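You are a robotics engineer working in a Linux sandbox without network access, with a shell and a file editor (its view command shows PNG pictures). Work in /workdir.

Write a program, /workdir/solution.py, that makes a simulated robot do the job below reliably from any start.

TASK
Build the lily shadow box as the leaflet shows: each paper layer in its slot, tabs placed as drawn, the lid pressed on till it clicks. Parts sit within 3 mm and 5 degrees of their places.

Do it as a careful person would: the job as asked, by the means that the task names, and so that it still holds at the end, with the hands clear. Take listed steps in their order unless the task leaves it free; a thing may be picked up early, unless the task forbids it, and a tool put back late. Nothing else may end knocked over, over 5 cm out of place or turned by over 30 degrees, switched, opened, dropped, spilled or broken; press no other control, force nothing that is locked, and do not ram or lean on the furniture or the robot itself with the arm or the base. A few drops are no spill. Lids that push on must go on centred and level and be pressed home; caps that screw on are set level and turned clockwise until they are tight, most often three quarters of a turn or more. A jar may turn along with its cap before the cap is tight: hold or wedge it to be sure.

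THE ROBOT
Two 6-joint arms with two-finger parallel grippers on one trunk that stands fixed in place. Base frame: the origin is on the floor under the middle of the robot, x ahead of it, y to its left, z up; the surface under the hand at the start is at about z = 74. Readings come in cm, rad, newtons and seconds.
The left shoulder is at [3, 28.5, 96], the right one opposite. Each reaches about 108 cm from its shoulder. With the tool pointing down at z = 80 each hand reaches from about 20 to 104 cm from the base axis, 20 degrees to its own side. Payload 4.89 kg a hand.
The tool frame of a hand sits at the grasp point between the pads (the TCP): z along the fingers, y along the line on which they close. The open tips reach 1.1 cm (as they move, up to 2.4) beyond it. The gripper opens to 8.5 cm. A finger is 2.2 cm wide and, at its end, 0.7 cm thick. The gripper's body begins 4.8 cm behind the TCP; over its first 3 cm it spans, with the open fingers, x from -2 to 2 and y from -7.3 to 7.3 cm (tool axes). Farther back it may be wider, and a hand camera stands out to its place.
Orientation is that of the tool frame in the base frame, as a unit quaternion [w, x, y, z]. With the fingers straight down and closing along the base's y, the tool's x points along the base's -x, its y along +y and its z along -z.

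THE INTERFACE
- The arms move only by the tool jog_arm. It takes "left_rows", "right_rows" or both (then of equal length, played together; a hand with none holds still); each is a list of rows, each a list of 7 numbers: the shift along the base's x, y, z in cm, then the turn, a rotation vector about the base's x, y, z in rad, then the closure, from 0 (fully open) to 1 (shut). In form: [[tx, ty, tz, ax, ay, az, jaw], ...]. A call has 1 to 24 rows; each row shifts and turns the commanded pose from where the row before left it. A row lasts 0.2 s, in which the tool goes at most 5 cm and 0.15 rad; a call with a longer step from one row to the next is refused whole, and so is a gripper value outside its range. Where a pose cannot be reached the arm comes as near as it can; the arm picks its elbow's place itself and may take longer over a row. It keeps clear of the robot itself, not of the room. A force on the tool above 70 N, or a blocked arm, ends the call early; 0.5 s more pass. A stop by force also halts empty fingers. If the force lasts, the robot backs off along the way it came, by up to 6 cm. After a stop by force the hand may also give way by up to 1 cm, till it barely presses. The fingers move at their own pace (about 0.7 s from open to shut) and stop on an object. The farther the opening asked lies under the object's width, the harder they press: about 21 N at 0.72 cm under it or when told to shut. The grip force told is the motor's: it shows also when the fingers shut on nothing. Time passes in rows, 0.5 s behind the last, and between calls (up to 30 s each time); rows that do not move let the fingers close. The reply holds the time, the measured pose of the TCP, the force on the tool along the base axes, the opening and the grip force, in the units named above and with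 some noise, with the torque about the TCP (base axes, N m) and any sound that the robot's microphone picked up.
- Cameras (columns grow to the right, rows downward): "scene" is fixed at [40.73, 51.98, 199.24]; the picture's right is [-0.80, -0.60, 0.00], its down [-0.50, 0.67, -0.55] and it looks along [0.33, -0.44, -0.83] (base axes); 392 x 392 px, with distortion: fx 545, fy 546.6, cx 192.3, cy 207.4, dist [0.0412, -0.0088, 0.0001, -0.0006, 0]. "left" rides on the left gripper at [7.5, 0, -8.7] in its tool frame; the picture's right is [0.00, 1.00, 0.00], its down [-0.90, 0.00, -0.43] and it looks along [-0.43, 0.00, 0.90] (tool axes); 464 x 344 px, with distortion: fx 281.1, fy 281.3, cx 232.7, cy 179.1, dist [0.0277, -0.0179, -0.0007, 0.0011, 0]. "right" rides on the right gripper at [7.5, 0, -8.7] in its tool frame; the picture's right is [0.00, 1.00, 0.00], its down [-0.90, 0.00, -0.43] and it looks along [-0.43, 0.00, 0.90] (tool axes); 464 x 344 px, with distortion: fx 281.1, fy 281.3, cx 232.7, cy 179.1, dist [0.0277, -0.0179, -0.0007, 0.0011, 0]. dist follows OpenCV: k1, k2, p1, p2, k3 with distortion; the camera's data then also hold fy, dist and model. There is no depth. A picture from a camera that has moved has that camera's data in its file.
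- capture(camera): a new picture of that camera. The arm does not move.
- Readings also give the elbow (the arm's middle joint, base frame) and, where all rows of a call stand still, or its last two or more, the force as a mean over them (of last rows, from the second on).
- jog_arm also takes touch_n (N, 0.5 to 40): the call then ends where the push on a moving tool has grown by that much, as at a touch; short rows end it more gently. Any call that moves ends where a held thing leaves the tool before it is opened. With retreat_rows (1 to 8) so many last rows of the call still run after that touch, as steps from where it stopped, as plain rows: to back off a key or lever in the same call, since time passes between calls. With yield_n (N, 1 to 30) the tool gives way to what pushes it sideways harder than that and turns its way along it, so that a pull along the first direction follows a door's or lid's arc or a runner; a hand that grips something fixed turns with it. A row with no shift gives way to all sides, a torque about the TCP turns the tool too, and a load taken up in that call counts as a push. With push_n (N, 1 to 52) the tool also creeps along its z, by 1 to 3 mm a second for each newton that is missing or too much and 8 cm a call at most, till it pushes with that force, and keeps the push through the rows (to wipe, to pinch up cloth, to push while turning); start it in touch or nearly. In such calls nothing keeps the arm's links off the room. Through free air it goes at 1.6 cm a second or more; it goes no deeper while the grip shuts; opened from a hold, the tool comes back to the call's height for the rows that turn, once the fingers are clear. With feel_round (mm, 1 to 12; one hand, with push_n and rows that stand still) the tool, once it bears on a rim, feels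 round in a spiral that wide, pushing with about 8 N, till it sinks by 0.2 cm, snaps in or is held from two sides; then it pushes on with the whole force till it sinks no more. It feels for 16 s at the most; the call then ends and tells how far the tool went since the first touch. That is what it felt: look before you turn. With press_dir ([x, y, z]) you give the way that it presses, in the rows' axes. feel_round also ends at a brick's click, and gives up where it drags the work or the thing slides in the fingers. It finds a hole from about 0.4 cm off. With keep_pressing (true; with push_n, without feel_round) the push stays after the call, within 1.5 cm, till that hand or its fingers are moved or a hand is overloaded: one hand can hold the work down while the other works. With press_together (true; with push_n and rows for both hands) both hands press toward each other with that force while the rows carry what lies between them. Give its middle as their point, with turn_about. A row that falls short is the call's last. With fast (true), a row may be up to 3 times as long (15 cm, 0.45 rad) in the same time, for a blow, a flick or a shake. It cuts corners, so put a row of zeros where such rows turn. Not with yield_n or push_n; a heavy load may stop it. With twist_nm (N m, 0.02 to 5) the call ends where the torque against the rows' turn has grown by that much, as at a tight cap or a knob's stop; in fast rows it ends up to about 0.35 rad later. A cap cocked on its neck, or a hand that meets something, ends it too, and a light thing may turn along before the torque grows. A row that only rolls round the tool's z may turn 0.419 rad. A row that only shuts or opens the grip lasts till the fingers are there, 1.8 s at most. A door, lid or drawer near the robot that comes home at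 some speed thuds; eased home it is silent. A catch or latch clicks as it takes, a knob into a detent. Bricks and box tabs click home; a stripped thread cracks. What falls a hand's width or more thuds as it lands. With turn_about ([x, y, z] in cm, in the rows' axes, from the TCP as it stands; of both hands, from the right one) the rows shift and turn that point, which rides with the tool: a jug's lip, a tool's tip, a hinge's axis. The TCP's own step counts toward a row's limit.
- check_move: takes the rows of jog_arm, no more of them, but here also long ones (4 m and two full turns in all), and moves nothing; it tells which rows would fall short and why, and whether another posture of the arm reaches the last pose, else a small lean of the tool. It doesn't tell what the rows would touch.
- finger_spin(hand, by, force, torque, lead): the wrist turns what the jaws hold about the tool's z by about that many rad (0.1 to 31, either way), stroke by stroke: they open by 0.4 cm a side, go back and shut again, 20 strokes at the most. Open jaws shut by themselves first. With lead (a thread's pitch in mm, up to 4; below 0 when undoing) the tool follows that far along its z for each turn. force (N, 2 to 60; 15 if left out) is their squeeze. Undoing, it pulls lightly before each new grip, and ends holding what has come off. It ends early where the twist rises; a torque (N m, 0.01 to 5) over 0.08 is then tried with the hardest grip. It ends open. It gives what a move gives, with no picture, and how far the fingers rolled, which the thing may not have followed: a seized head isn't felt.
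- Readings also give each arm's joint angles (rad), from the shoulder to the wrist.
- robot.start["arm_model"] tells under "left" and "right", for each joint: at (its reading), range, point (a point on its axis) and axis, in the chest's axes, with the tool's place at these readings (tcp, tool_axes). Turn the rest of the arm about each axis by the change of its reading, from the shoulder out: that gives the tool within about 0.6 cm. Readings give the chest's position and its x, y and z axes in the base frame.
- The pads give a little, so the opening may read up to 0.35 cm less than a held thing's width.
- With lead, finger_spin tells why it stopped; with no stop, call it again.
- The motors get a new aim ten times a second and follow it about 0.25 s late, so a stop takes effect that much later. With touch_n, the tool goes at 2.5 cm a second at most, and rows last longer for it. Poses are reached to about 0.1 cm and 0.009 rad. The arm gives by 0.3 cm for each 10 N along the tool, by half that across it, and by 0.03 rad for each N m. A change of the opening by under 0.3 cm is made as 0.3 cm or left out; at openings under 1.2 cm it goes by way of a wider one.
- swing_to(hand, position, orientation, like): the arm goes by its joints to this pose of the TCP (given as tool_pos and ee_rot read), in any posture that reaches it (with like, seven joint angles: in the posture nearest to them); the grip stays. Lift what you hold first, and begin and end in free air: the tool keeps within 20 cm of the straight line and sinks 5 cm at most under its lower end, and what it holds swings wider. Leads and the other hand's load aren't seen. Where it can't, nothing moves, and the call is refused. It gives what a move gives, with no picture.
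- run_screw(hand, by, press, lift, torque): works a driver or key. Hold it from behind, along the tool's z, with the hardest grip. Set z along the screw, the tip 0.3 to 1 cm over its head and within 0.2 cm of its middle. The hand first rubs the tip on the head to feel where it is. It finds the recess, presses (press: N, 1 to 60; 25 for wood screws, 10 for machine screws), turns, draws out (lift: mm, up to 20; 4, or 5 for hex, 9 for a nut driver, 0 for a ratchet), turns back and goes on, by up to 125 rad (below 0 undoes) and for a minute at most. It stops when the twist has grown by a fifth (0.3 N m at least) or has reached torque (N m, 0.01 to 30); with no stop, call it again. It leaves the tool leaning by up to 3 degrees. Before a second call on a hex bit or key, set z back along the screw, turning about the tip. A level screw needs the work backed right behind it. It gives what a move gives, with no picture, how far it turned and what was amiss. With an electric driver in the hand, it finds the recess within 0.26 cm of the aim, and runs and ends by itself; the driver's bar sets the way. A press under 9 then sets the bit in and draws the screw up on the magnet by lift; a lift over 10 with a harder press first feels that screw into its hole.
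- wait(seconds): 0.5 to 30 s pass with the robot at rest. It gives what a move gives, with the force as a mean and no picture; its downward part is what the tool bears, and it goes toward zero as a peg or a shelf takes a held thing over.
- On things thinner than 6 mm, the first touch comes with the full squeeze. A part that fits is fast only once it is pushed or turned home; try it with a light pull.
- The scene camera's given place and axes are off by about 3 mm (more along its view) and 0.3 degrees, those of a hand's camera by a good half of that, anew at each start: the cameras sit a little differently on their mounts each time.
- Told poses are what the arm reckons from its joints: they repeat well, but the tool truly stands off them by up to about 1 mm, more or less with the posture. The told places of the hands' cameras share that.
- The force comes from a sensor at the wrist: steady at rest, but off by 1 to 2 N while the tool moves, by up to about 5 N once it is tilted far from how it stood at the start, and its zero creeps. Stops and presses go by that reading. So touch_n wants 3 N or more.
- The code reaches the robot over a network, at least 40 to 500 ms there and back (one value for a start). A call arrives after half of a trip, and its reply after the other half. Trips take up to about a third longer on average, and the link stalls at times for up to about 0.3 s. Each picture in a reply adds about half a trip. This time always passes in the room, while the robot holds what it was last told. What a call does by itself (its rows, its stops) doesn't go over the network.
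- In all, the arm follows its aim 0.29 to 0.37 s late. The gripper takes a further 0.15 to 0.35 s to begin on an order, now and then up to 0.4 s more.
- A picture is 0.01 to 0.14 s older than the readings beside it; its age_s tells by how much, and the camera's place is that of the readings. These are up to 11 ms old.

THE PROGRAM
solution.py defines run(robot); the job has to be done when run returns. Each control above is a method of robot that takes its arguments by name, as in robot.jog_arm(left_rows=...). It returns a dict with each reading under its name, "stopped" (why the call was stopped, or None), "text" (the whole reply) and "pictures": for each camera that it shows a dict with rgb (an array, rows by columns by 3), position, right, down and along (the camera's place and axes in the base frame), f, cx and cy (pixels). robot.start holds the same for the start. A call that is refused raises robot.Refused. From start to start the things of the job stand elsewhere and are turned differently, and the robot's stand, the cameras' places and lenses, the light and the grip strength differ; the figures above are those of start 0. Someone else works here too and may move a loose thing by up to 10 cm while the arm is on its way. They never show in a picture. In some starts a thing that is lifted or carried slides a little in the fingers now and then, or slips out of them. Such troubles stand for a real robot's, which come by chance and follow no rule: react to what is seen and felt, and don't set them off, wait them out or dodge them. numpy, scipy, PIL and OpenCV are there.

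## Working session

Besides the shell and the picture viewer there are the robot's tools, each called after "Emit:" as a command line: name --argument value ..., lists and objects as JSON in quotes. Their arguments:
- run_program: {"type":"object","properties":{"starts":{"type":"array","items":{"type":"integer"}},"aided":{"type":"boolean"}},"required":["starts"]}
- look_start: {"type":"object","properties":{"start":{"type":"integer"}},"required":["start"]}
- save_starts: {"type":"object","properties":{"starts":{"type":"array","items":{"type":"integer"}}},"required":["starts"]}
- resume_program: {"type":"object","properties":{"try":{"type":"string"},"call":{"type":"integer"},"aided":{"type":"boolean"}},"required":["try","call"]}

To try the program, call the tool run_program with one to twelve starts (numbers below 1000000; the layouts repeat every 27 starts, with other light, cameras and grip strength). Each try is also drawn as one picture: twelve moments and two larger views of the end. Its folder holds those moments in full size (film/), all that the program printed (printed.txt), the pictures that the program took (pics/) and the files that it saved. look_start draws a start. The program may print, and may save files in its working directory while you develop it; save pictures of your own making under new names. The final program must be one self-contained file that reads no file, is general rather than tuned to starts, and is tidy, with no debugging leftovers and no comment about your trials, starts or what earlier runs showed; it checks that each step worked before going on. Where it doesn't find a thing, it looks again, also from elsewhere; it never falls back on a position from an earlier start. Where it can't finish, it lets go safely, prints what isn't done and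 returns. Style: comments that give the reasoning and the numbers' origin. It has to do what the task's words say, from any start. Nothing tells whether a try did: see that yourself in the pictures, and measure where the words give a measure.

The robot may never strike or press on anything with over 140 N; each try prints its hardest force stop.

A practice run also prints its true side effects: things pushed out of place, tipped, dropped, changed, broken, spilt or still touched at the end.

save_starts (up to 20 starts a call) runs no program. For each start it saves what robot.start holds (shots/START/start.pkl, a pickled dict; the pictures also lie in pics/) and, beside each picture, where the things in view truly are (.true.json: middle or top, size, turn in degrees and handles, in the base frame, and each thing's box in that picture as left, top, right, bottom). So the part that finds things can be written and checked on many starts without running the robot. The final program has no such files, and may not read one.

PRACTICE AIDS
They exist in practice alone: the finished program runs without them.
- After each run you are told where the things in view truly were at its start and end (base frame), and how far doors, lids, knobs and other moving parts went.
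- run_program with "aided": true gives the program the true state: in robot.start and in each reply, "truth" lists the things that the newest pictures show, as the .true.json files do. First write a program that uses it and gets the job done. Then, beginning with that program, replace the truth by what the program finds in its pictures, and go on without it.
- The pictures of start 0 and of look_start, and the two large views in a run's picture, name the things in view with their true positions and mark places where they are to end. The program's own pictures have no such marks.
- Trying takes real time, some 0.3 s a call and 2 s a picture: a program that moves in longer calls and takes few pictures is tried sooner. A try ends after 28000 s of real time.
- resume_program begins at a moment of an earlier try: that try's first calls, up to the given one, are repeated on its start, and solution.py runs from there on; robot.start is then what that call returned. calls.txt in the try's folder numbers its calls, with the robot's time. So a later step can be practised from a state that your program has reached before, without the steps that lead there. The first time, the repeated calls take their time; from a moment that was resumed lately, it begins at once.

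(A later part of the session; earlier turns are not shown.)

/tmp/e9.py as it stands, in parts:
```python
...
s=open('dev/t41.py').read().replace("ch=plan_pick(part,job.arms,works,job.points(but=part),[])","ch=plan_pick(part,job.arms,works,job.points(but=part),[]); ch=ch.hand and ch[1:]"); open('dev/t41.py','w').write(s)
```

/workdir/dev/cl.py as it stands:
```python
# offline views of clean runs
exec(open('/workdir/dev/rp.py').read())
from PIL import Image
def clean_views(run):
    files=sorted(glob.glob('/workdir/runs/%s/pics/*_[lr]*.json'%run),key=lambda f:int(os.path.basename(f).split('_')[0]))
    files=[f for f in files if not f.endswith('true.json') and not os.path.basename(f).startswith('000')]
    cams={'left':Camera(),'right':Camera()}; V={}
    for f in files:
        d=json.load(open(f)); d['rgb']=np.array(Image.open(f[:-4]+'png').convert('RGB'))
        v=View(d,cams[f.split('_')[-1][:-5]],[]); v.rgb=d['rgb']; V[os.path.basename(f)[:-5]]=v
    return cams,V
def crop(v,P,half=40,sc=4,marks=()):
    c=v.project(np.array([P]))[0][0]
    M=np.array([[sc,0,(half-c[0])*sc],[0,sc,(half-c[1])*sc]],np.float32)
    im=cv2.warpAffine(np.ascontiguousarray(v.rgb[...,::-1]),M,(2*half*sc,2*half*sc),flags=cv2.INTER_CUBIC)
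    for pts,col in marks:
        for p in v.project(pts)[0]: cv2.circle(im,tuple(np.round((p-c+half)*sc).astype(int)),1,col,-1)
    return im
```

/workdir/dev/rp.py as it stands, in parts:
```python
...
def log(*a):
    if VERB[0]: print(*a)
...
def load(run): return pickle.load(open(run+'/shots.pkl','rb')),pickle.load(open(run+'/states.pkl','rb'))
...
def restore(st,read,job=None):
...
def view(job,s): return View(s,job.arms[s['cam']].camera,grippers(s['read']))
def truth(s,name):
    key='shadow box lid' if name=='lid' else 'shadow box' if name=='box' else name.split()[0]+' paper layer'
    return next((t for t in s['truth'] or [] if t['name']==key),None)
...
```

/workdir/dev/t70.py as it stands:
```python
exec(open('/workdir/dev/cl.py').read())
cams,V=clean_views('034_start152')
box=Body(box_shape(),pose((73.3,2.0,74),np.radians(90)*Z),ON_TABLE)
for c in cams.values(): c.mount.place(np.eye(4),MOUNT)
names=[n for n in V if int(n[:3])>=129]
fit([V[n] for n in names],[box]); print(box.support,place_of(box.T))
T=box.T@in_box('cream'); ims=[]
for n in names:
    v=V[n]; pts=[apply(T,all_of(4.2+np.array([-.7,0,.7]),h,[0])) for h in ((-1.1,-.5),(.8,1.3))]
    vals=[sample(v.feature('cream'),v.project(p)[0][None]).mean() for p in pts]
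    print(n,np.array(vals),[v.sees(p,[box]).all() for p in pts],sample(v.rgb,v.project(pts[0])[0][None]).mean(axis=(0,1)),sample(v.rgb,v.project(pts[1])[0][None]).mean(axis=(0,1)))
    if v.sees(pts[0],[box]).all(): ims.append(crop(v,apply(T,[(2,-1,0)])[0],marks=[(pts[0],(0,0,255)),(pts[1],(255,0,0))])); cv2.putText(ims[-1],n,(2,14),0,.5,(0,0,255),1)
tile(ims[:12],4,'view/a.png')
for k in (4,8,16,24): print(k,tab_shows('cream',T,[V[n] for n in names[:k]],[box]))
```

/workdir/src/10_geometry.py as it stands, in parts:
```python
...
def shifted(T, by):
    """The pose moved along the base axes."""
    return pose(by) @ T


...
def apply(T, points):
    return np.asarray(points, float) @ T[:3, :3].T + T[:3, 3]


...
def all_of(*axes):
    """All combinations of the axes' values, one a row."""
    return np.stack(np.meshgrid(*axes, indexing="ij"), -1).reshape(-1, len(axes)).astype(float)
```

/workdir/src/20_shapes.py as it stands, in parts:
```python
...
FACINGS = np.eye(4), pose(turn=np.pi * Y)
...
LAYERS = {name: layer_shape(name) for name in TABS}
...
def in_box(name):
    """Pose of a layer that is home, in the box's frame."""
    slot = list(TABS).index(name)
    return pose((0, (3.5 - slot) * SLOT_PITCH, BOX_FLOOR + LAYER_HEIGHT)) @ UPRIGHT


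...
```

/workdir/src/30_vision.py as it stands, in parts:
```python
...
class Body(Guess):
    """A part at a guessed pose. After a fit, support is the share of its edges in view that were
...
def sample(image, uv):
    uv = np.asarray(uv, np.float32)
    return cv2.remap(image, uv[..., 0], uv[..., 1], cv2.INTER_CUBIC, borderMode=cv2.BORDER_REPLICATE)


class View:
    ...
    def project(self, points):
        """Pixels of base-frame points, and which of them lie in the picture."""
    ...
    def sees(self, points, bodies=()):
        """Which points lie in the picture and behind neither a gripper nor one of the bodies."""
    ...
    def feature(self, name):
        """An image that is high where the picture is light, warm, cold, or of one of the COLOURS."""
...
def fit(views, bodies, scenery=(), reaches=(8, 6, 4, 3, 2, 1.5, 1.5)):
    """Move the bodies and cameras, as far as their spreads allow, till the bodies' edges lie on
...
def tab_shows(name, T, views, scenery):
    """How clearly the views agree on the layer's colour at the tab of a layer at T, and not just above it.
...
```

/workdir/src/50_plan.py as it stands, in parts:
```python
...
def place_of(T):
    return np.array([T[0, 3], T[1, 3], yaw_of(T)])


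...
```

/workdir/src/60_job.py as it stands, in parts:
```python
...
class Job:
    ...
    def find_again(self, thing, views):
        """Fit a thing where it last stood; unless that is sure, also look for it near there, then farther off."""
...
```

```bash
cd /workdir; cat > dev/t74.py <<'E'
exec(open('/workdir/dev/rp.py').read())
data=[]
for run in sorted(glob.glob('runs/0[123][0-9]_*')):
    if not os.path.exists(run+'/states.pkl'): continue
    try: sh,sts=load(run)
    except Exception as e: continue
    for n,st in sts:
        if not st['built'] or 'shots' not in st: continue
        st=dict(st); st['built']=[b.split()[0] for b in st['built']]; st['layer']=None; k=st['shots']
        if n in('build_in','close_lid') and k>=2 and all('is_home' in s['tag'] for s in sh[k-2:k]): data.append(('home',run[5:],st,sh[k-2:k]))
        if n=='find_fallen' and len(sh)>=k+8 and not st['closed']: data.append(('over',run[5:],st,sh[k:k+4]))
import collections
print(collections.Counter((d[0],d[2]['built'][-1]) for d in data)); pickle.dump(data,open('/tmp/slots.pkl','wb'))
E
python dev/t74.py; ls -la /tmp/slots.pkl
cat > dev/t75.py <<'E'
exec(open('/workdir/dev/cl.py').read())
data=pickle.load(open('/tmp/slots.pkl','rb'))
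pts={'cream':[],'white':[],'rib':[]}; 
for kind,run,st,ss in data:
    if st['built']!=['cream']: continue
    job=restore(st,ss[0]['read']); V=[view(job,s) for s in ss]
    if not job.find_again(job.box,V): continue
    T=job.box.T@in_box('cream'); row=[]
    for v in V:
        def col(P):
            ok=v.sees(P,[job.box])
            if ok.sum()<2: return None
            c=sample(cv2.GaussianBlur(v.image,(0,0),.6),v.project(P[ok])[0][None])[0].mean(axis=0); g=sample(v.glare.astype(np.float32),v.project(P[ok])[0][None]).mean()
            return np.array([np.log(c[0]/c[1]),np.log(c[2]/c[1]),c[1],g])
        a=col(apply(T,all_of(4.2+np.array([-.7,0,.7]),(-1.1,-.5),[0]))); w=col(apply(job.box.T,all_of(np.linspace(-6,6,7),(-4.1,4.1),[12.82])))
        if a is not None and w is not None: print(kind,run.ljust(13),a,w,a[:2]-w[:2])
E
python dev/t75.py > /tmp/o.txt; wc -l /tmp/o.txt; awk 'NR%3==0' /tmp/o.txt | head -70
```

```text
Counter({('over', 'blue'): 66, ('home', 'blue'): 46, ('home', 'cream'): 42, ('over', 'cream'): 42, ('home', 'teal'): 41, ('home', 'pink'): 40, ('home', 'red'): 38, ('home', 'yellow'): 38, ('over', 'pink'): 34, ('home', 'green'): 34, ('home', 'black'): 33, ('over', 'yellow'): 28, ('over', 'teal'): 28, ('over', 'black'): 27, ('over', 'green'): 22, ('over', 'red'): 21})
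-rw-r--r-- 1 agent agent 818364000 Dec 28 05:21 /tmp/slots.pkl
221 /tmp/o.txt
home 017_start19   [-0.08 -0.02  1.39  0.  ] [-0.11  0.11  1.57  0.  ] [ 0.03 -0.12]
home 017_start2    [-0.14  0.03  1.74  1.03] [-0.13  0.13  1.69  0.86] [-0.  -0.1]
home 017_start3    [-0.08 -0.02  1.5  -0.04] [-0.13  0.11  1.63  0.76] [ 0.05 -0.13]
home 017_start7    [-0.1   0.02  1.66 -0.01] [-0.12  0.13  1.72  0.14] [ 0.03 -0.11]
home 018_start10   [-0.09 -0.02  1.35 -0.03] [-0.16  0.13  1.61  0.84] [ 0.06 -0.15]
home 018_start4    [-0.11  0.05  1.76  0.01] [-0.12  0.14  1.7   0.  ] [ 0.01 -0.09]
over 018_start4    [-0.1   0.    1.44  0.32] [-0.13  0.14  1.85  0.15] [ 0.03 -0.14]
home 018_start8    [-0.07 -0.03  1.4   0.  ] [-0.11  0.1   1.64  0.  ] [ 0.03 -0.13]
over 018_start8    [-0.09 -0.01  1.65  0.  ] [-0.13  0.12  1.81  0.  ] [ 0.04 -0.13]
home 019_start0    [-0.1  -0.    1.68  0.  ] [-0.12  0.11  1.81  0.  ] [ 0.02 -0.11]
over 019_start0    [-0.11  0.05  1.76  0.43] [-0.12  0.15  1.83  0.83] [ 0.01 -0.1 ]
home 019_start10   [-0.12  0.06  1.72  0.  ] [-0.13  0.14  1.69  0.  ] [ 0.01 -0.08]
over 019_start13   [-0.11  0.1   1.41  1.01] [-0.11  0.16  1.42  1.  ] [ 0.   -0.05]
home 019_start14   [-0.07 -0.02  1.36  0.  ] [-0.1   0.1   1.49  0.  ] [ 0.03 -0.12]
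over 019_start14   [-0.09 -0.    1.38  0.  ] [-0.13  0.13  1.7   0.  ] [ 0.04 -0.14]
over 019_start14   [-0.09  0.02  1.53  0.22] [-0.17  0.21  1.51  0.61] [ 0.07 -0.19]
over 019_start14   [-0.09  0.    1.38  0.  ] [-0.14  0.16  1.57  0.  ] [ 0.06 -0.16]
over 019_start14   [-0.09 -0.01  1.22  0.02] [-0.12  0.12  1.25  0.51] [ 0.04 -0.13]
over 019_start14   [-0.09  0.02  1.44  0.  ] [-0.18  0.21  1.56  0.  ] [ 0.09 -0.19]
over 019_start14   [-0.09  0.02  1.57  0.27] [-0.22  0.26  1.58  0.84] [ 0.13 -0.24]
over 019_start14   [-0.2   0.17  1.38  0.11] [-0.19  0.21  1.53  0.5 ] [-0.01 -0.04]
over 019_start14   [-0.34  0.3   1.04  0.  ] [-0.15  0.15  1.23  0.35] [-0.19  0.15]
over 019_start14   [-0.09  0.01  1.42  0.  ] [-0.18  0.21  1.54  0.36] [ 0.09 -0.2 ]
over 019_start14   [-0.09  0.01  1.59 -0.04] [-0.22  0.25  1.54  0.76] [ 0.13 -0.24]
over 019_start14   [-0.19  0.17  1.37  0.25] [-0.19  0.22  1.5   0.55] [-0.   -0.05]
over 019_start14   [-0.33  0.27  1.08  0.28] [-0.16  0.15  1.2   0.4 ] [-0.17  0.12]
home 019_start15   [-0.13  0.11  1.7   0.97] [-0.13  0.15  1.67  0.86] [ 0.   -0.03]
over 019_start4    [-0.1   0.05  1.43  0.65] [-0.13  0.14  1.53  1.09] [ 0.03 -0.09]
over 019_start4    [-0.1   0.05  1.42  0.18] [-0.12  0.14  1.52  0.99] [ 0.02 -0.09]
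home 019_start9    [-0.08 -0.02  1.37  0.  ] [-0.12  0.13  1.64  0.11] [ 0.03 -0.14]
home 020_start12   [-0.12  0.11  1.52  1.  ] [-0.12  0.13  1.5   0.93] [ 0.   -0.02]
over 020_start12   [-0.1   0.03  1.68  0.39] [-0.12  0.14  1.75  0.8 ] [ 0.02 -0.11]
over 020_start13   [-0.09  0.05  1.51  0.48] [-0.11  0.16  1.63  1.01] [ 0.02 -0.12]
home 020_start14   [-0.08 -0.02  1.4   0.  ] [-0.1  0.1  1.5  0. ] [ 0.02 -0.11]
over 020_start14   [-0.1   0.    1.67  0.3 ] [-0.11  0.14  1.76  0.76] [ 0.02 -0.14]
home 020_start16   [-0.1   0.    1.72  0.  ] [-0.13  0.13  1.84  0.  ] [ 0.04 -0.13]
home 020_start17   [-0.1   0.03  1.6   0.  ] [-0.11  0.13  1.57  0.  ] [ 0.01 -0.09]
over 020_start17   [-0.11  0.04  1.48  0.57] [-0.13  0.16  1.63  0.93] [ 0.02 -0.12]
over 020_start17   [-0.09  0.01  1.5   0.52] [-0.11  0.13  1.69  0.82] [ 0.03 -0.12]
over 020_start19   [-0.09 -0.01  1.5   0.  ] [-0.12  0.12  1.64  0.  ] [ 0.04 -0.14]
home 020_start20   [-0.09 -0.01  1.45  0.  ] [-0.12  0.12  1.74  0.17] [ 0.03 -0.13]
home 021_start12   [-0.12  0.08  1.59  0.21] [-0.13  0.14  1.53  0.19] [ 0.   -0.06]
over 021_start12   [-0.11  0.03  1.59  1.  ] [-0.12  0.14  1.61  0.96] [ 0.01 -0.1 ]
over 021_start19   [-0.09 -0.01  1.48 -0.04] [-0.12  0.13  1.63  0.38] [ 0.03 -0.14]
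over 021_start19   [-0.09 -0.01  1.49  0.  ] [-0.13  0.13  1.65  0.  ] [ 0.03 -0.14]
home 021_start20   [-0.09 -0.01  1.42  0.  ] [-0.12  0.12  1.73  0.  ] [ 0.02 -0.13]
over 021_start21   [-0.1   0.01  1.71  0.66] [-0.12  0.13  1.78  0.37] [ 0.02 -0.12]
home 021_start25   [-0.09 -0.04  1.2   0.  ] [-0.12  0.12  1.52  0.  ] [ 0.03 -0.16]
over 030_start1    [-0.09  0.01  1.62  0.  ] [-0.12  0.12  1.72  0.  ] [ 0.03 -0.11]
home 030_start15   [-0.09 -0.    1.58  0.  ] [-0.12  0.12  1.69  0.  ] [ 0.03 -0.12]
over 030_start18   [-0.1   0.01  1.62  0.46] [-0.11  0.13  1.72  0.86] [ 0.01 -0.12]
over 030_start21   [-0.1   0.    1.58  0.19] [-0.12  0.13  1.79  0.56] [ 0.02 -0.13]
over 030_start21   [-0.11  0.01  1.58  0.29] [-0.13  0.14  1.74  0.88] [ 0.02 -0.12]
home 030_start24   [-0.11  0.    1.79  0.99] [-0.12  0.13  1.74  0.64] [ 0.01 -0.13]
over 030_start24   [-0.08 -0.    1.43  0.1 ] [-0.12  0.13  1.68  0.52] [ 0.03 -0.13]
over 030_start24   [-0.08 -0.    1.43  0.  ] [-0.12  0.13  1.68  0.15] [ 0.03 -0.13]
over 030_start24   [-0.09 -0.    1.38  0.  ] [-0.12  0.13  1.7   0.  ] [ 0.03 -0.13]
over 030_start3    [-0.1   0.01  1.62 -0.02] [-0.13  0.15  1.78  0.88] [ 0.03 -0.14]
over 030_start3    [-0.1   0.    1.6  -0.03] [-0.13  0.15  1.77  0.9 ] [ 0.03 -0.15]
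over 033_start0    [-0.12  0.06  1.87  1.03] [-0.13  0.16  1.86  0.92] [ 0.01 -0.1 ]
over 033_start17   [-0.1   0.05  1.5   0.  ] [-0.12  0.14  1.62  0.  ] [ 0.02 -0.09]
over 033_start17   [-0.09  0.04  1.47  0.  ] [-0.12  0.14  1.62  0.  ] [ 0.02 -0.1 ]
home 033_start19   [-0.08 -0.01  1.42  0.  ] [-0.11  0.1   1.56  0.  ] [ 0.02 -0.11]
over 033_start19   [-0.1  -0.01  1.37  0.49] [-0.15  0.12  1.47  0.84] [ 0.05 -0.13]
over 033_start19   [-0.12 -0.01  1.36  1.04] [-0.15  0.13  1.41  1.06] [ 0.03 -0.14]
over 033_start19   [-0.1  -0.01  1.38  0.83] [-0.15  0.12  1.45  0.82] [ 0.05 -0.13]
home 033_start2    [-0.11  0.03  1.75  1.03] [-0.13  0.13  1.71  0.79] [ 0.01 -0.1 ]
over 033_start22   [-0.12  0.02  1.64  0.45] [-0.18  0.16  1.88  0.93] [ 0.06 -0.14]
home 033_start26   [-0.09 -0.01  1.41  0.  ] [-0.12  0.12  1.64  0.  ] [ 0.03 -0.14]
home 033_start3    [-0.13  0.13  1.54  1.  ] [-0.13  0.18  1.53  0.93] [-0.   -0.05]
```

```bash
cd /workdir; cat > dev/t76.py <<'E'
exec(open('/workdir/dev/cl.py').read())
data=[d for d in pickle.load(open('/tmp/slots.pkl','rb')) if d[2]['built']==['cream']]
extra=[]
for run in sorted(glob.glob('runs/0[123][0-9]_*')):
    if not os.path.exists(run+'/states.pkl'): continue
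    sh,sts=load(run); seen=0
    for i,(n,st) in enumerate(sts):
        if 'shots' not in st or st['built']: continue
        st=dict(st); k=st['shots']; L=st['layer']; st['layer']=None
        if n=='build_in': extra.append(('empty',run[5:],st,sh[k-2:k])); 
        if n=='find_fallen' and len(sh)>=k+8 and L:
            t=next((truth(s,'cream') for s in sh[k:k+8][::-1] if truth(s,'cream')),None)
            if t: extra.append(('fallen',run[5:],dict(st,truth=t),sh[k:k+8]))
small=lambda s:{k:v for k,v in s.items() if k!='truth'}
pickle.dump([(a,b,c,[small(s) for s in d]) for a,b,c,d in data+extra],open('/tmp/cream.pkl','wb')); print(len(data),len(extra))
for a,b,c,d in extra:
    if a=='fallen': print(b,c['truth']['centre'],c['truth']['tilt'],c['truth']['yaw'],place_of(c['box']))
E
python dev/t76.py
```

```text
84 310
018_start10 [60.0, -4.8, 74.2] 90 117.0 [73.21  1.94  1.57]
018_start10 [86.6, -16.1, 74.2] 90 -120.0 [73.23  1.91  1.57]
018_start5 [70.2, -34.6, 82.3] 7 -93.0 [73.23  1.91  1.57]
018_start9 [62.1, -6.1, 74.2] 90 163.0 [69.6   7.88  1.57]
018_start9 [86.6, 4.0, 74.2] 90 -179.0 [69.58  7.89  1.57]
018_start9 [93.2, 8.8, 74.6] 93 24.0 [69.59  7.89  1.57]
018_start9 [92.9, 8.7, 74.6] 93 24.0 [69.58  7.89  1.57]
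018_start9 [92.9, 8.7, 74.6] 93 24.0 [69.57  7.89  1.57]
018_start9 [93.0, 8.8, 74.6] 93 24.0 [69.58  7.89  1.57]
018_start9 [93.1, 8.8, 74.6] 93 24.0 [69.57  7.9   1.57]
018_start9 [93.1, 8.8, 74.6] 93 24.0 [69.56  7.91  1.57]
018_start9 [93.2, 8.7, 74.6] 93 24.0 [69.57  7.89  1.57]
019_start12 [64.7, -23.3, 74.4] 97 -98.0 [72.32  0.07 -1.57]
019_start12 [64.7, -23.3, 74.4] 97 -98.0 [72.28  0.07 -1.57]
019_start12 [64.7, -23.3, 74.4] 97 -98.0 [72.3   0.06 -1.57]
019_start12 [64.7, -23.3, 74.4] 97 -98.0 [72.29  0.07 -1.57]
019_start12 [64.7, -23.3, 74.4] 97 -98.0 [72.29  0.08 -1.57]
019_start12 [64.7, -23.3, 74.4] 97 -98.0 [72.29  0.08 -1.57]
019_start12 [64.7, -23.3, 74.4] 97 -98.0 [72.27  0.08 -1.57]
019_start12 [64.8, -23.3, 74.4] 96 -97.0 [72.31  0.08 -1.57]
019_start12 [64.8, -23.3, 74.4] 96 -97.0 [72.29  0.07 -1.57]
019_start14 [74.2, -24.8, 82.3] 7 -58.0 [72.36  2.   -1.57]
019_start15 [68.1, -22.8, 81.6] 3 -99.0 [70.63 -3.6  -1.58]
019_start4 [69.4, -19.6, 81.6] 7 -95.0 [73.15  2.    1.57]
019_start9 [61.7, -6.0, 74.2] 90 -142.0 [71.56  5.47  1.57]
019_start9 [61.7, -6.0, 74.2] 90 -142.0 [71.53  5.45  1.57]
020_start13 [64.3, -20.0, 74.2] 90 -112.0 [73.19  2.02  1.57]
020_start13 [88.8, 8.4, 74.2] 90 114.0 [73.2   2.01  1.57]
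020_start13 [88.2, 8.6, 74.2] 90 115.0 [73.22  2.03  1.57]
020_start16 [69.1, -1.8, 89.8] 40 104.0 [71.31 -2.15  1.57]
020_start19 [68.9, -22.5, 74.6] 94 -94.0 [73.39  0.21 -1.56]
020_start20 [77.3, -33.2, 82.3] 7 -70.0 [72.19 -0.15  1.57]
020_start20 [76.0, -14.2, 74.2] 90 -152.0 [72.19 -0.14  1.57]
020_start20 [69.9, -17.7, 74.2] 90 -153.0 [72.18 -0.14  1.57]
020_start25 [84.2, -13.1, 76.3] 89 -88.0 [72.17  3.91  1.57]
020_start25 [84.2, -13.1, 76.3] 89 -88.0 [72.16  3.89  1.57]
020_start25 [84.2, -13.1, 76.3] 89 -88.0 [72.16  3.89  1.57]
020_start25 [84.2, -13.1, 76.3] 88 -88.0 [72.17  3.88  1.57]
020_start25 [84.2, -13.1, 76.3] 88 -88.0 [72.16  3.9   1.57]
020_start25 [84.2, -13.1, 76.3] 88 -88.0 [72.16  3.87  1.57]
020_start25 [84.2, -13.1, 76.3] 88 -88.0 [72.16  3.9   1.57]
020_start25 [84.2, -13.1, 76.3] 88 -88.0 [72.15  3.89  1.57]
020_start25 [84.2, -13.1, 76.3] 88 -88.0 [72.16  3.9   1.57]
020_start25 [84.2, -13.1, 76.3] 88 -88.0 [72.16  3.88  1.57]
021_start19 [76.7, -21.4, 82.3] 6 -94.0 [73.38  0.16 -1.57]
021_start20 [77.1, -33.5, 82.3] 6 -70.0 [72.2  -0.08  1.57]
021_start20 [77.5, -33.9, 82.3] 7 -70.0 [72.18 -0.08  1.57]
021_start21 [70.1, 2.0, 81.8] 0 89.0 [73.3   1.84  1.56]
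021_start22 [76.7, -15.1, 81.6] 2 -103.0 [71.33  5.75  1.56]
021_start22 [68.2, 6.2, 89.8] 44 88.0 [71.32  5.73  1.56]
021_start24 [78.7, -5.0, 80.7] 10 178.0 [72.24  4.16  1.58]
021_start25 [79.2, -28.0, 81.0] 94 74.0 [72.14  3.95  1.57]
022_start1 [68.6, -16.4, 75.5] 79 7.0 [72.43 -0.09 -1.57]
022_start1 [68.2, -16.5, 75.5] 79 10.0 [72.42 -0.09 -1.57]
022_start1 [68.2, -16.6, 75.5] 79 10.0 [72.42 -0.08 -1.57]
022_start1 [68.2, -16.7, 75.5] 79 10.0 [72.41 -0.09 -1.57]
022_start1 [68.2, -16.7, 75.5] 79 10.0 [72.4  -0.09 -1.57]
022_start1 [68.2, -16.7, 75.5] 79 10.0 [72.41 -0.09 -1.57]
022_start1 [68.2, -16.7, 75.5] 79 10.0 [72.42 -0.08 -1.57]
022_start1 [68.2, -16.7, 75.5] 79 10.0 [72.41 -0.08 -1.57]
022_start1 [68.2, -16.7, 75.5] 79 10.0 [72.4  -0.07 -1.57]
022_start1 [68.2, -16.7, 75.5] 79 10.0 [72.4  -0.08 -1.57]
022_start11 [64.3, -40.1, 76.5] 112 48.0 [70.19 -4.14 -1.57]
022_start18 [74.8, -16.7, 75.8] 83 -142.0 [72.82  0.01  1.57]
022_start18 [74.6, -16.9, 75.8] 83 -142.0 [72.8   0.01  1.57]
022_start18 [74.4, -16.9, 75.8] 83 -142.0 [72.81 -0.01  1.57]
022_start18 [74.4, -16.9, 75.8] 83 -142.0 [72.8  -0.    1.57]
022_start18 [74.4, -16.9, 75.8] 83 -142.0 [72.8   0.01  1.57]
022_start18 [74.4, -16.9, 75.8] 83 -142.0 [72.8   0.    1.57]
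022_start18 [74.4, -16.9, 75.8] 83 -142.0 [72.81  0.    1.57]
022_start18 [74.4, -16.9, 75.8] 83 -142.0 [72.81  0.01  1.57]
022_start18 [74.4, -16.9, 75.8] 83 -142.0 [72.81  0.    1.57]
022_start18 [74.4, -16.9, 75.8] 83 -142.0 [72.81 -0.    1.57]
022_start2 [88.5, -7.6, 74.2] 90 -179.0 [73.13  0.07 -1.57]
022_start2 [88.7, -2.3, 74.2] 90 -180.0 [73.12  0.1  -1.57]
022_start2 [89.1, 3.7, 74.2] 90 180.0 [73.13  0.08 -1.57]
022_start2 [89.0, 3.7, 74.2] 90 -180.0 [73.13  0.08 -1.57]
022_start2 [83.9, 10.9, 74.2] 90 -169.0 [73.12  0.08 -1.57]
022_start2 [87.0, -7.7, 74.2] 90 49.0 [73.15  0.09 -1.57]
022_start2 [87.7, -0.9, 74.2] 90 -75.0 [73.13  0.07 -1.57]
022_start2 [90.2, 2.5, 74.2] 90 -75.0 [73.14  0.08 -1.57]
022_start2 [89.3, 7.2, 74.2] 90 -75.0 [73.13  0.08 -1.57]
022_start2 [96.2, -2.7, 74.2] 90 -4.0 [73.14  0.08 -1.57]
022_start2 [96.4, -7.7, 74.2] 90 -5.0 [73.13  0.07 -1.57]
022_start2 [96.4, -13.3, 74.2] 90 -5.0 [73.14  0.08 -1.57]
022_start2 [96.5, -18.1, 74.2] 90 -5.0 [73.14  0.08 -1.57]
022_start2 [96.5, -18.1, 74.2] 90 -5.0 [73.14  0.08 -1.57]
022_start2 [96.5, -18.1, 74.2] 90 -5.0 [73.13  0.08 -1.57]
022_start2 [96.5, -18.1, 74.2] 90 -5.0 [73.13  0.09 -1.57]
022_start2 [96.5, -18.1, 74.2] 90 -5.0 [73.13  0.09 -1.57]
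022_start2 [96.5, -18.1, 74.2] 90 -5.0 [73.13  0.09 -1.57]
022_start2 [96.5, -18.1, 74.2] 90 -5.0 [73.13  0.07 -1.57]
022_start3 [73.5, -15.2, 81.4] 5 -93.0 [72.79 -0.25 -1.58]
022_start3 [76.3, -16.0, 81.0] 22 -94.0 [72.79 -0.25 -1.58]
022_start3 [87.6, -5.0, 74.2] 90 -160.0 [72.79 -0.26 -1.58]
022_start3 [91.1, -0.3, 74.2] 90 -159.0 [72.77 -0.25 -1.58]
022_start3 [84.8, -6.1, 74.2] 90 -172.0 [72.8  -0.26 -1.58]
022_start3 [84.8, -6.1, 74.2] 90 -172.0 [72.77 -0.26 -1.58]
022_start3 [88.4, -3.3, 74.2] 90 -172.0 [72.8  -0.25 -1.58]
022_start3 [75.9, 0.7, 90.1] 32 -90.0 [72.79 -0.25 -1.58]
022_start3 [75.8, -0.1, 81.8] 0 -89.0 [72.64 -0.16 -1.56]
022_start6 [81.0, -16.3, 76.3] 110 -102.0 [72.22  0.03  1.57]
022_start6 [68.8, -3.1, 74.2] 90 180.0 [72.23  0.02  1.57]
022_start6 [77.1, -0.8, 89.8] 37 106.0 [79.86  0.01  1.57]
022_start6 [66.2, 1.8, 74.2] 90 15.0 [79.85  0.02  1.57]
022_start6 [67.4, -1.2, 74.2] 90 15.0 [79.89  0.01  1.57]
022_start6 [66.3, -3.5, 74.2] 90 15.0 [79.86  0.01  1.57]
022_start6 [66.1, -4.1, 74.2] 90 25.0 [79.86 -0.    1.57]
022_start6 [65.3, -2.0, 74.2] 90 25.0 [79.87  0.    1.57]
022_start6 [65.3, -2.0, 74.2] 90 25.0 [79.87  0.01  1.57]
022_start6 [65.3, -2.0, 74.2] 90 25.0 [79.86 -0.    1.57]
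022_start6 [65.3, -2.0, 74.2] 90 25.0 [79.87 -0.    1.57]
022_start6 [65.3, -2.0, 74.2] 90 25.0 [79.88  0.01  1.57]
022_start6 [65.3, -2.0, 74.2] 90 25.0 [79.86  0.01  1.57]
022_start7 [75.8, -11.4, 80.8] 0 174.0 [73.22  1.67  1.57]
022_start7 [76.1, -11.5, 80.8] 0 173.0 [73.24  1.66  1.57]
022_start7 [76.4, -17.0, 75.5] 78 -177.0 [73.21  1.69  1.57]
022_start7 [74.5, -16.8, 75.5] 78 -179.0 [73.23  1.69  1.57]
022_start7 [76.3, -3.5, 86.9] 91 164.0 [73.22  1.68  1.57]
022_start8 [75.0, 2.2, 90.1] 43 -91.0 [72.29  1.94 -1.57]
022_start8 [75.1, 1.8, 90.1] 52 -88.0 [72.29  1.95 -1.57]
022_start8 [75.5, 2.9, 90.1] 31 -90.0 [72.28  1.94 -1.57]
022_start8 [75.2, 2.4, 89.9] 39 -91.0 [72.27  1.95 -1.57]
023_start6 [66.2, 1.9, 74.2] 90 14.0 [79.89  0.01  1.57]
023_start6 [66.3, 1.8, 74.2] 90 14.0 [79.86  0.01  1.57]
023_start6 [66.1, 1.7, 74.2] 90 14.0 [79.87  0.01  1.57]
023_start6 [65.9, 1.7, 74.2] 90 15.0 [79.87  0.    1.57]
023_start6 [66.0, 1.6, 74.2] 90 15.0 [79.87  0.01  1.57]
023_start6 [65.9, 1.5, 74.2] 90 15.0 [79.89 -0.    1.57]
023_start6 [65.8, 1.4, 74.2] 90 14.0 [79.88  0.01  1.57]
023_start6 [65.9, 1.7, 74.2] 90 15.0 [79.89  0.01  1.57]
023_start6 [66.0, 1.8, 74.2] 90 15.0 [79.87  0.01  1.57]
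026_start1 [73.6, -16.6, 81.2] 85 -70.0 [72.37 -0.05 -1.58]
026_start1 [88.1, 5.9, 74.2] 90 -159.0 [72.35 -0.04 -1.58]
026_start1 [89.7, -8.8, 74.2] 90 -160.0 [72.37 -0.04 -1.58]
026_start1 [75.5, -0.2, 81.8] 0 -90.0 [72.34 -0.03 -1.58]
026_start11 [71.2, -4.3, 89.7] 54 -112.0 [70.2  -3.96 -1.57]
026_start11 [73.7, -4.5, 87.9] 75 -71.0 [70.15 -3.96 -1.57]
026_start11 [74.5, -3.1, 90.0] 39 -77.0 [70.15 -3.94 -1.56]
026_start11 [74.5, -3.1, 89.9] 40 -76.0 [70.12 -3.93 -1.56]
026_start18 [72.2, -12.6, 78.2] 53 -173.0 [72.76  0.05  1.57]
026_start18 [70.9, -12.0, 74.2] 90 -179.0 [72.74  0.05  1.57]
026_start18 [64.7, -14.9, 74.2] 90 -161.0 [72.78  0.74  1.53]
026_start18 [74.7, 1.0, 89.6] 52 80.0 [72.78  0.75  1.53]
026_start18 [75.1, 1.2, 89.1] 60 58.0 [72.78  0.75  1.53]
026_start18 [69.5, 0.3, 89.7] 39 87.0 [72.79  0.75  1.53]
026_start18 [81.8, -1.3, 75.3] 84 -63.0 [72.77  0.74  1.53]
026_start18 [82.7, -3.8, 75.2] 84 -61.0 [72.91  0.76  1.52]
026_start18 [84.8, -6.7, 75.0] 90 -57.0 [72.91  0.75  1.52]
026_start2 [76.0, 0.8, 89.9] 35 -89.0 [72.82 -0.07 -1.57]
026_start2 [75.3, -0.1, 89.8] 47 -86.0 [72.84 -0.07 -1.57]
026_start2 [77.7, -0.2, 87.7] 79 -52.0 [72.68  0.02 -1.55]
026_start2 [84.1, 0.5, 74.2] 90 -86.0 [72.67  0.02 -1.55]
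026_start2 [91.8, 4.3, 74.2] 90 173.0 [72.67  0.01 -1.55]
026_start23 [73.7, -2.2, 89.7] 50 -91.0 [72.41 -2.04 -1.57]
026_start23 [76.5, -2.0, 89.2] 55 -59.0 [72.37 -2.07 -1.57]
026_start23 [87.5, -4.4, 74.2] 90 -161.0 [72.37 -2.07 -1.57]
026_start23 [84.6, -7.7, 74.2] 90 -164.0 [72.37 -2.06 -1.57]
026_start23 [84.8, -2.5, 74.2] 90 -162.0 [72.38 -2.05 -1.57]
026_start23 [85.0, -7.6, 74.2] 90 -164.0 [72.38 -2.07 -1.57]
026_start23 [85.4, -2.6, 74.2] 90 -161.0 [72.38 -2.07 -1.57]
026_start23 [86.0, -7.6, 74.2] 90 -163.0 [72.38 -2.04 -1.57]
026_start23 [84.9, -3.7, 74.2] 90 -145.0 [72.38 -2.06 -1.57]
026_start23 [85.7, -7.8, 74.2] 90 -150.0 [72.14 -2.05 -1.58]
026_start23 [86.1, -2.6, 74.2] 90 -148.0 [72.14 -2.03 -1.58]
026_start23 [84.3, -5.5, 74.2] 90 -156.0 [72.12 -2.03 -1.58]
026_start23 [84.3, -5.4, 74.2] 90 -156.0 [71.87 -2.04 -1.59]
026_start23 [86.8, -0.7, 74.2] 90 -155.0 [71.83 -2.01 -1.59]
026_start23 [84.1, -4.3, 74.2] 90 -161.0 [71.82 -2.02 -1.59]
026_start4 [71.8, -10.3, 80.8] 0 170.0 [73.05  2.15  1.58]
026_start4 [61.2, -5.6, 74.2] 90 114.0 [73.07  2.15  1.58]
026_start4 [92.8, -9.7, 74.2] 90 -67.0 [73.06  2.14  1.58]
026_start4 [71.4, 1.6, 90.2] 37 84.0 [73.08  2.14  1.58]
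026_start6 [81.0, -16.5, 76.3] 110 -99.0 [72.14 -0.02  1.57]
026_start6 [84.8, -1.2, 74.2] 90 180.0 [72.17 -0.03  1.57]
026_start6 [76.6, -0.5, 89.1] 59 119.0 [71.95 -0.03  1.53]
026_start6 [69.4, 0.4, 90.1] 41 90.0 [71.95 -0.05  1.53]
026_start6 [87.3, -11.4, 74.2] 90 90.0 [71.94 -0.04  1.53]
026_start6 [74.3, 0.2, 89.5] 50 87.0 [71.95 -0.05  1.53]
026_start9 [64.2, -7.7, 74.7] 89 160.0 [71.54  5.92  1.57]
026_start9 [81.4, -3.1, 80.4] 115 -141.0 [71.52  5.94  1.57]
026_start9 [89.3, 6.9, 74.2] 90 2.0 [71.52  5.93  1.57]
026_start9 [84.1, 6.9, 74.2] 90 1.0 [71.53  5.91  1.57]
026_start9 [74.3, 8.5, 87.0] 90 175.0 [71.51  5.94  1.57]
027_start0 [71.7, -23.8, 80.8] 2 -98.0 [ 67.28 -12.16  -1.57]
027_start0 [72.3, -21.8, 80.8] 6 -100.0 [ 67.27 -12.21  -1.57]
027_start0 [70.2, -11.8, 90.0] 37 -93.0 [ 67.29 -12.19  -1.57]
027_start0 [68.4, -11.4, 89.9] 40 -102.0 [ 67.27 -12.19  -1.57]
027_start0 [70.3, -12.2, 81.8] 0 -90.0 [ 67.26 -12.17  -1.57]
027_start13 [70.0, 1.1, 90.1] 33 95.0 [73.72  2.06  1.57]
027_start13 [69.3, 1.9, 89.4] 50 112.0 [73.74  2.04  1.57]
027_start13 [61.2, 11.1, 74.2] 90 -22.0 [73.74  2.06  1.57]
027_start13 [75.5, 1.9, 89.2] 55 117.0 [73.75  2.06  1.57]
027_start16 [73.0, -16.1, 76.2] 90 96.0 [71.3  -1.96  1.57]
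027_start16 [67.7, -16.4, 74.2] 90 94.0 [71.27 -1.94  1.57]
027_start16 [70.6, -5.6, 87.0] 90 139.0 [71.25 -1.87  1.58]
027_start16 [71.7, -1.8, 89.4] 49 108.0 [71.25 -1.87  1.58]
027_start16 [68.1, -1.9, 81.8] 0 90.0 [71.24 -1.86  1.57]
027_start20 [75.5, -14.1, 74.2] 90 -151.0 [72.26 -0.08  1.57]
027_start20 [69.2, -1.0, 90.1] 32 89.0 [72.25 -0.05  1.57]
027_start20 [71.1, -0.7, 90.1] 36 88.0 [72.25 -0.07  1.57]
027_start20 [69.3, -1.0, 89.9] 35 92.0 [72.41 -0.16  1.59]
027_start23 [72.8, -18.9, 81.4] 90 -160.0 [72.49 -1.99 -1.57]
027_start23 [93.3, 3.4, 74.2] 90 -27.0 [72.46 -2.01 -1.57]
027_start23 [87.5, -3.4, 74.2] 90 -29.0 [72.45 -2.01 -1.57]
027_start23 [89.0, -1.5, 74.2] 90 -28.0 [72.47 -2.   -1.57]
027_start23 [84.5, 5.6, 74.2] 90 -79.0 [72.47 -2.02 -1.57]
027_start23 [79.6, -8.8, 80.0] 30 -98.0 [72.47 -1.99 -1.57]
027_start25 [86.6, -7.8, 82.3] 73 -177.0 [72.43  3.73  1.57]
027_start25 [70.1, 4.8, 90.2] 33 98.0 [72.42  3.7   1.57]
027_start25 [70.0, 3.9, 81.8] 0 93.0 [72.42  3.71  1.57]
027_start5 [77.2, -15.0, 77.4] 107 -130.0 [73.1   2.11  1.57]
027_start5 [71.6, 1.2, 89.3] 41 124.0 [73.1   2.11  1.57]
027_start5 [69.3, 1.2, 87.8] 76 150.0 [73.09  2.13  1.57]
027_start5 [68.0, 1.5, 87.7] 79 141.0 [73.09  2.12  1.57]
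027_start6 [68.4, -24.2, 77.3] 120 165.0 [72.25  0.18  1.58]
027_start6 [74.9, 4.8, 86.9] 92 149.0 [72.27  0.21  1.58]
027_start6 [69.2, -0.8, 90.1] 32 89.0 [72.27  0.19  1.58]
027_start6 [80.9, 47.2, 74.2] 90 151.0 [72.25  0.18  1.58]
027_start6 [75.2, 0.0, 89.5] 49 96.0 [72.26  0.19  1.58]
028_start25 [70.0, 3.9, 81.8] 0 93.0 [72.42  3.71  1.57]
030_start1 [67.8, -28.9, 82.3] 6 -74.0 [72.29  0.02 -1.57]
030_start15 [67.8, -22.3, 82.3] 6 -99.0 [69.18 -4.11  1.57]
030_start18 [73.0, -11.6, 80.8] 0 159.0 [72.78 -0.17  1.57]
030_start21 [69.1, -27.0, 81.6] 2 -84.0 [73.3   1.79  1.57]
030_start3 [74.3, -16.4, 81.2] 84 -95.0 [72.8  -0.1  -1.58]
033_start0 [73.3, -35.0, 82.3] 6 -106.0 [ 67.35 -12.11  -1.57]
033_start0 [70.4, -12.2, 81.8] 0 -90.0 [ 67.34 -12.14  -1.57]
033_start17 [81.1, -18.1, 82.3] 6 -94.0 [73.33  2.12  1.57]
033_start22 [76.6, -14.9, 82.3] 6 -104.0 [71.4   5.93  1.57]
033_start26 [68.5, -16.1, 81.6] 3 -113.0 [72.19  3.85  1.57]
033_start3 [71.4, -25.6, 82.3] 6 -96.0 [72.77 -0.27 -1.57]
```

```bash
cd /workdir; cat > dev/t77.py <<'E'
exec(open('/workdir/dev/cl.py').read())
data=pickle.load(open('/tmp/cream.pkl','rb')); seen=set(); R=[]
def shows(fe,T,V,sc,q=0.25):
    def at(h):
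        P=apply(T,all_of(4.2+np.array([-.7,0,.7]),h,[0]))
        s=[sample(fe(v),v.project(P)[0][None]).mean() for v in V if v.sees(P,sc).all()]
        return np.quantile(s,q)**2 if len(s)>1 else 0
    return at((-1.1,-.5))-at((.8,1.3))
def pale(v):
    if 'pale' not in v.features: v.features['pale']=np.minimum(v.feature('cream')+v.feature('white')*(v.feature('light')>1.3),1).astype(np.float32)
    return v.features['pale']
def pale2(v):
    if 'pale2' not in v.features:
        r,g,b=np.moveaxis(cv2.GaussianBlur(v.image,(0,0),.6),-1,0)
        v.feature('cream')
        # cream against white decided sharply
        v.features['pale2']=np.minimum(v.feature('cream')+v.feature('white')*np.clip((0.11-np.log(b/g))/0.04,0,1),1).astype(np.float32)
    return v.features['pale2']
for kind,run,st,ss in data:
    t=st.get('truth'); key=(kind,run,*(np.round(np.array(t['centre'])/2) if t else ()))
    if key in seen: continue
    seen.add(key)
    job=restore(st,ss[0]['read']); job.built=[]; V=[view(job,s) for s in ss]
    if not job.find_again(job.box,V[:4]): continue
    sc=[job.box]; home=job.box.T@in_box('cream')
    ishome=kind in('home','over') or (t and t['tilt']<2 and np.linalg.norm(apply(home,LAYERS['cream'].middle)-t['centre'])<.3)
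    inslot=t and t['tilt']<2 and abs(t['centre'][2]-81.8)<.1 and np.linalg.norm(home[:2,3]-t['centre'][:2])<6
    if inslot and not ishome: continue
    H={'same':home,'next':job.box.T@in_box('blue'),'turned':home@FACINGS[1],'low':shifted(home,-1.0*Z),'last':job.box.T@in_box('black'),'lastT':job.box.T@in_box('black')@FACINGS[1]}
    for h,T in H.items():
        b=Body(LAYERS['cream'],T,(.1,.1,.1,0,0,0)); fit(V,[b],sc,reaches=(2,1.5))
        R.append((kind+('+' if ishome else '-'),h,run,shows(lambda v:v.feature('cream'),T,V,sc),shows(pale,T,V,sc),shows(pale2,T,V,sc),b.support))
pickle.dump(R,open('/tmp/R.pkl','wb'))
for k in sorted({r[:2] for r in R}):
    a=np.array([r[3:] for r in R if r[:2]==k]); q=(0,10,50) if k[0][-1]=='+' and k[1]=='same' else (100,90,50)
    print('%-8s %-7s %3d'%(*k,len(a)),*[np.percentile(a[:,j],q) for j in range(4)])
E
OMP_NUM_THREADS=1 timeout 570 python dev/t77.py
```

```text
empty-   last     78 [ 0.   -0.02 -0.05] [-0.01 -0.03 -0.27] [ 0.01 -0.02 -0.06] [0.8  0.6  0.51]
empty-   lastT    78 [-0.01 -0.02 -0.05] [-0.07 -0.16 -0.26] [-0.01 -0.03 -0.07] [0.73 0.63 0.49]
empty-   low      78 [ 0.01 -0.   -0.  ] [ 0.09  0.06 -0.  ] [ 0. -0. -0.] [0.45 0.39 0.34]
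empty-   next     78 [-0.01 -0.01 -0.04] [-0.01 -0.08 -0.14] [-0.   -0.01 -0.05] [0.55 0.5  0.45]
empty-   same     78 [-0.   -0.01 -0.03] [-0.03 -0.11 -0.13] [-0.   -0.01 -0.03] [0.6  0.55 0.41]
empty-   turned   78 [ 0.14  0.02 -0.01] [ 0.54  0.13 -0.14] [ 0.11  0.04 -0.03] [0.69 0.59 0.35]
fallen+  last      6 [ 0.05  0.04 -0.  ] [ 0.39  0.34 -0.  ] [ 0.07  0.06 -0.  ] [0.51 0.49 0.39]
fallen+  lastT     6 [0.06 0.05 0.  ] [0.53 0.46 0.  ] [0.1  0.08 0.  ] [0.52 0.51 0.42]
fallen+  low       6 [0.47 0.45 0.28] [0.18 0.17 0.05] [0.47 0.38 0.16] [0.81 0.79 0.69]
fallen+  next      6 [ 0.05  0.03 -0.01] [ 0.   -0.   -0.08] [ 0.01  0.01 -0.01] [0.45 0.44 0.41]
fallen+  same      6 [0.28 0.37 0.53] [0.5  0.54 0.76] [0.7  0.7  0.77] [0.72 0.74 0.78]
fallen+  turned    6 [0.11 0.09 0.05] [0.35 0.26 0.09] [0.2  0.17 0.11] [0.66 0.66 0.64]
fallen-  last    144 [0.45 0.05 0.  ] [0.87 0.63 0.01] [0.56 0.07 0.  ] [0.75 0.6  0.45]
fallen-  lastT   144 [0.11 0.05 0.01] [0.82 0.59 0.01] [0.19 0.06 0.  ] [0.74 0.61 0.47]
fallen-  low     144 [ 0.19  0.01 -0.  ] [ 0.33  0.01 -0.  ] [ 0.26  0.03 -0.  ] [0.59 0.48 0.37]
fallen-  next    144 [ 0.47  0.02 -0.  ] [ 0.56  0.03 -0.  ] [0.59 0.03 0.  ] [0.64 0.44 0.36]
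fallen-  same    144 [0.48 0.03 0.  ] [0.85 0.61 0.01] [0.61 0.05 0.  ] [0.56 0.48 0.39]
fallen-  turned  144 [0.14 0.03 0.  ] [0.84 0.52 0.  ] [0.14 0.03 0.  ] [0.62 0.5  0.39]
home+    last     42 [0.07 0.06 0.02] [0.27 0.18 0.02] [0.15 0.11 0.05] [0.69 0.65 0.59]
home+    lastT    42 [ 0.09  0.02 -0.01] [ 0.18  0.   -0.04] [0.18 0.07 0.01] [0.75 0.68 0.63]
home+    low      42 [ 0.48  0.38 -0.07] [ 0.5   0.39 -0.14] [ 0.5   0.37 -0.09] [1.   0.97 0.84]
home+    next     42 [0.15 0.13 0.07] [0.68 0.43 0.06] [0.25 0.17 0.11] [0.6  0.52 0.45]
home+    same     42 [0.3  0.38 0.52] [0.36 0.53 0.66] [0.44 0.57 0.66] [0.77 0.89 0.97]
home+    turned   42 [0.25 0.09 0.01] [ 0.4   0.35 -0.01] [0.26 0.17 0.02] [0.95 0.94 0.89]
over+    last     24 [0.33 0.04 0.  ] [0.92 0.67 0.04] [0.33 0.06 0.  ] [0.63 0.59 0.49]
over+    lastT    24 [0.38 0.04 0.01] [0.77 0.73 0.16] [0.38 0.04 0.02] [0.66 0.63 0.54]
over+    low      24 [0.47 0.38 0.05] [0.4  0.18 0.  ] [0.39 0.32 0.02] [0.93 0.92 0.79]
over+    next     24 [0.54 0.2  0.01] [0.64 0.08 0.  ] [0.68 0.15 0.02] [0.59 0.48 0.39]
over+    same     24 [0.3  0.38 0.57] [0.34 0.53 0.75] [0.43 0.6  0.76] [0.67 0.73 0.87]
over+    turned   24 [0.33 0.09 0.03] [0.38 0.23 0.03] [0.45 0.18 0.07] [0.77 0.75 0.7 ]
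```

```bash
cd /workdir; python - <<'E'
import pickle,numpy as np
np.set_printoptions(precision=2,suppress=True)
R=pickle.load(open('/tmp/R.pkl','rb'))
for r in R:
    true=r[0][-1]=='+' and r[1]=='same'
    if not true and r[1]!='low' and r[5]>0.2 and r[6]>0.48 or true and (r[6]<0.74 or r[5]<0.5): print(r[:3],np.array(r[3:]))
E
cat >> dev/t70.py <<'E'
def pale2(v):
    r,g,b=np.moveaxis(cv2.GaussianBlur(v.image,(0,0),.6),-1,0)
    return np.minimum(v.feature('cream')+v.feature('white')*np.clip((0.11-np.log(b/g))/0.04,0,1),1).astype(np.float32)
for v in V.values(): v.features['cream']=pale2(v)
for k in (4,8,16,24):
    b=Body(LAYERS['cream'],T,(.1,.1,.1,0,0,0)); fit([V[n] for n in names[:k]],[b],[box],reaches=(2,1.5)); print(k,tab_shows('cream',T,[V[n] for n in names[:k]],[box]),b.support)
E
python dev/t70.py | tail -4
```

```text
('home+', 'turned', '017_start3') [0.13 0.31 0.23 0.88]
('home+', 'turned', '018_start1') [0.12 0.19 0.22 0.89]
('home+', 'same', '018_start10') [0.39 0.47 0.48 0.99]
('over+', 'same', '018_start8') [0.73 0.87 0.87 0.74]
('home+', 'next', '019_start0') [0.14 0.63 0.25 0.49]
('over+', 'same', '019_start0') [0.57 0.34 0.74 0.73]
('over+', 'same', '019_start14') [0.3  0.38 0.43 0.67]
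('home+', 'next', '020_start12') [0.15 0.28 0.24 0.5 ]
('home+', 'next', '021_start12') [0.13 0.21 0.23 0.5 ]
('home+', 'turned', '021_start12') [0.08 0.24 0.21 0.86]
('over+', 'same', '021_start12') [0.56 0.72 0.73 0.7 ]
('home+', 'same', '021_start25') [0.39 0.36 0.44 0.99]
('over+', 'last', '030_start18') [0.33 0.92 0.33 0.49]
('over+', 'lastT', '030_start18') [0.38 0.71 0.38 0.54]
('over+', 'turned', '030_start24') [0.16 0.23 0.25 0.7 ]
('over+', 'turned', '030_start3') [0.33 0.38 0.45 0.66]
('over+', 'same', '033_start0') [0.72 0.5  0.84 0.72]
('home+', 'turned', '033_start3') [0.25 0.4  0.26 0.89]
('fallen+', 'same', '027_start0') [0.61 0.58 0.78 0.72]
4 0.5409283 0.9437471818824782
8 0.368203 0.9070553298489644
16 0.2912009 0.8772710126798717
24 0.41208705 0.8703431026390883
```

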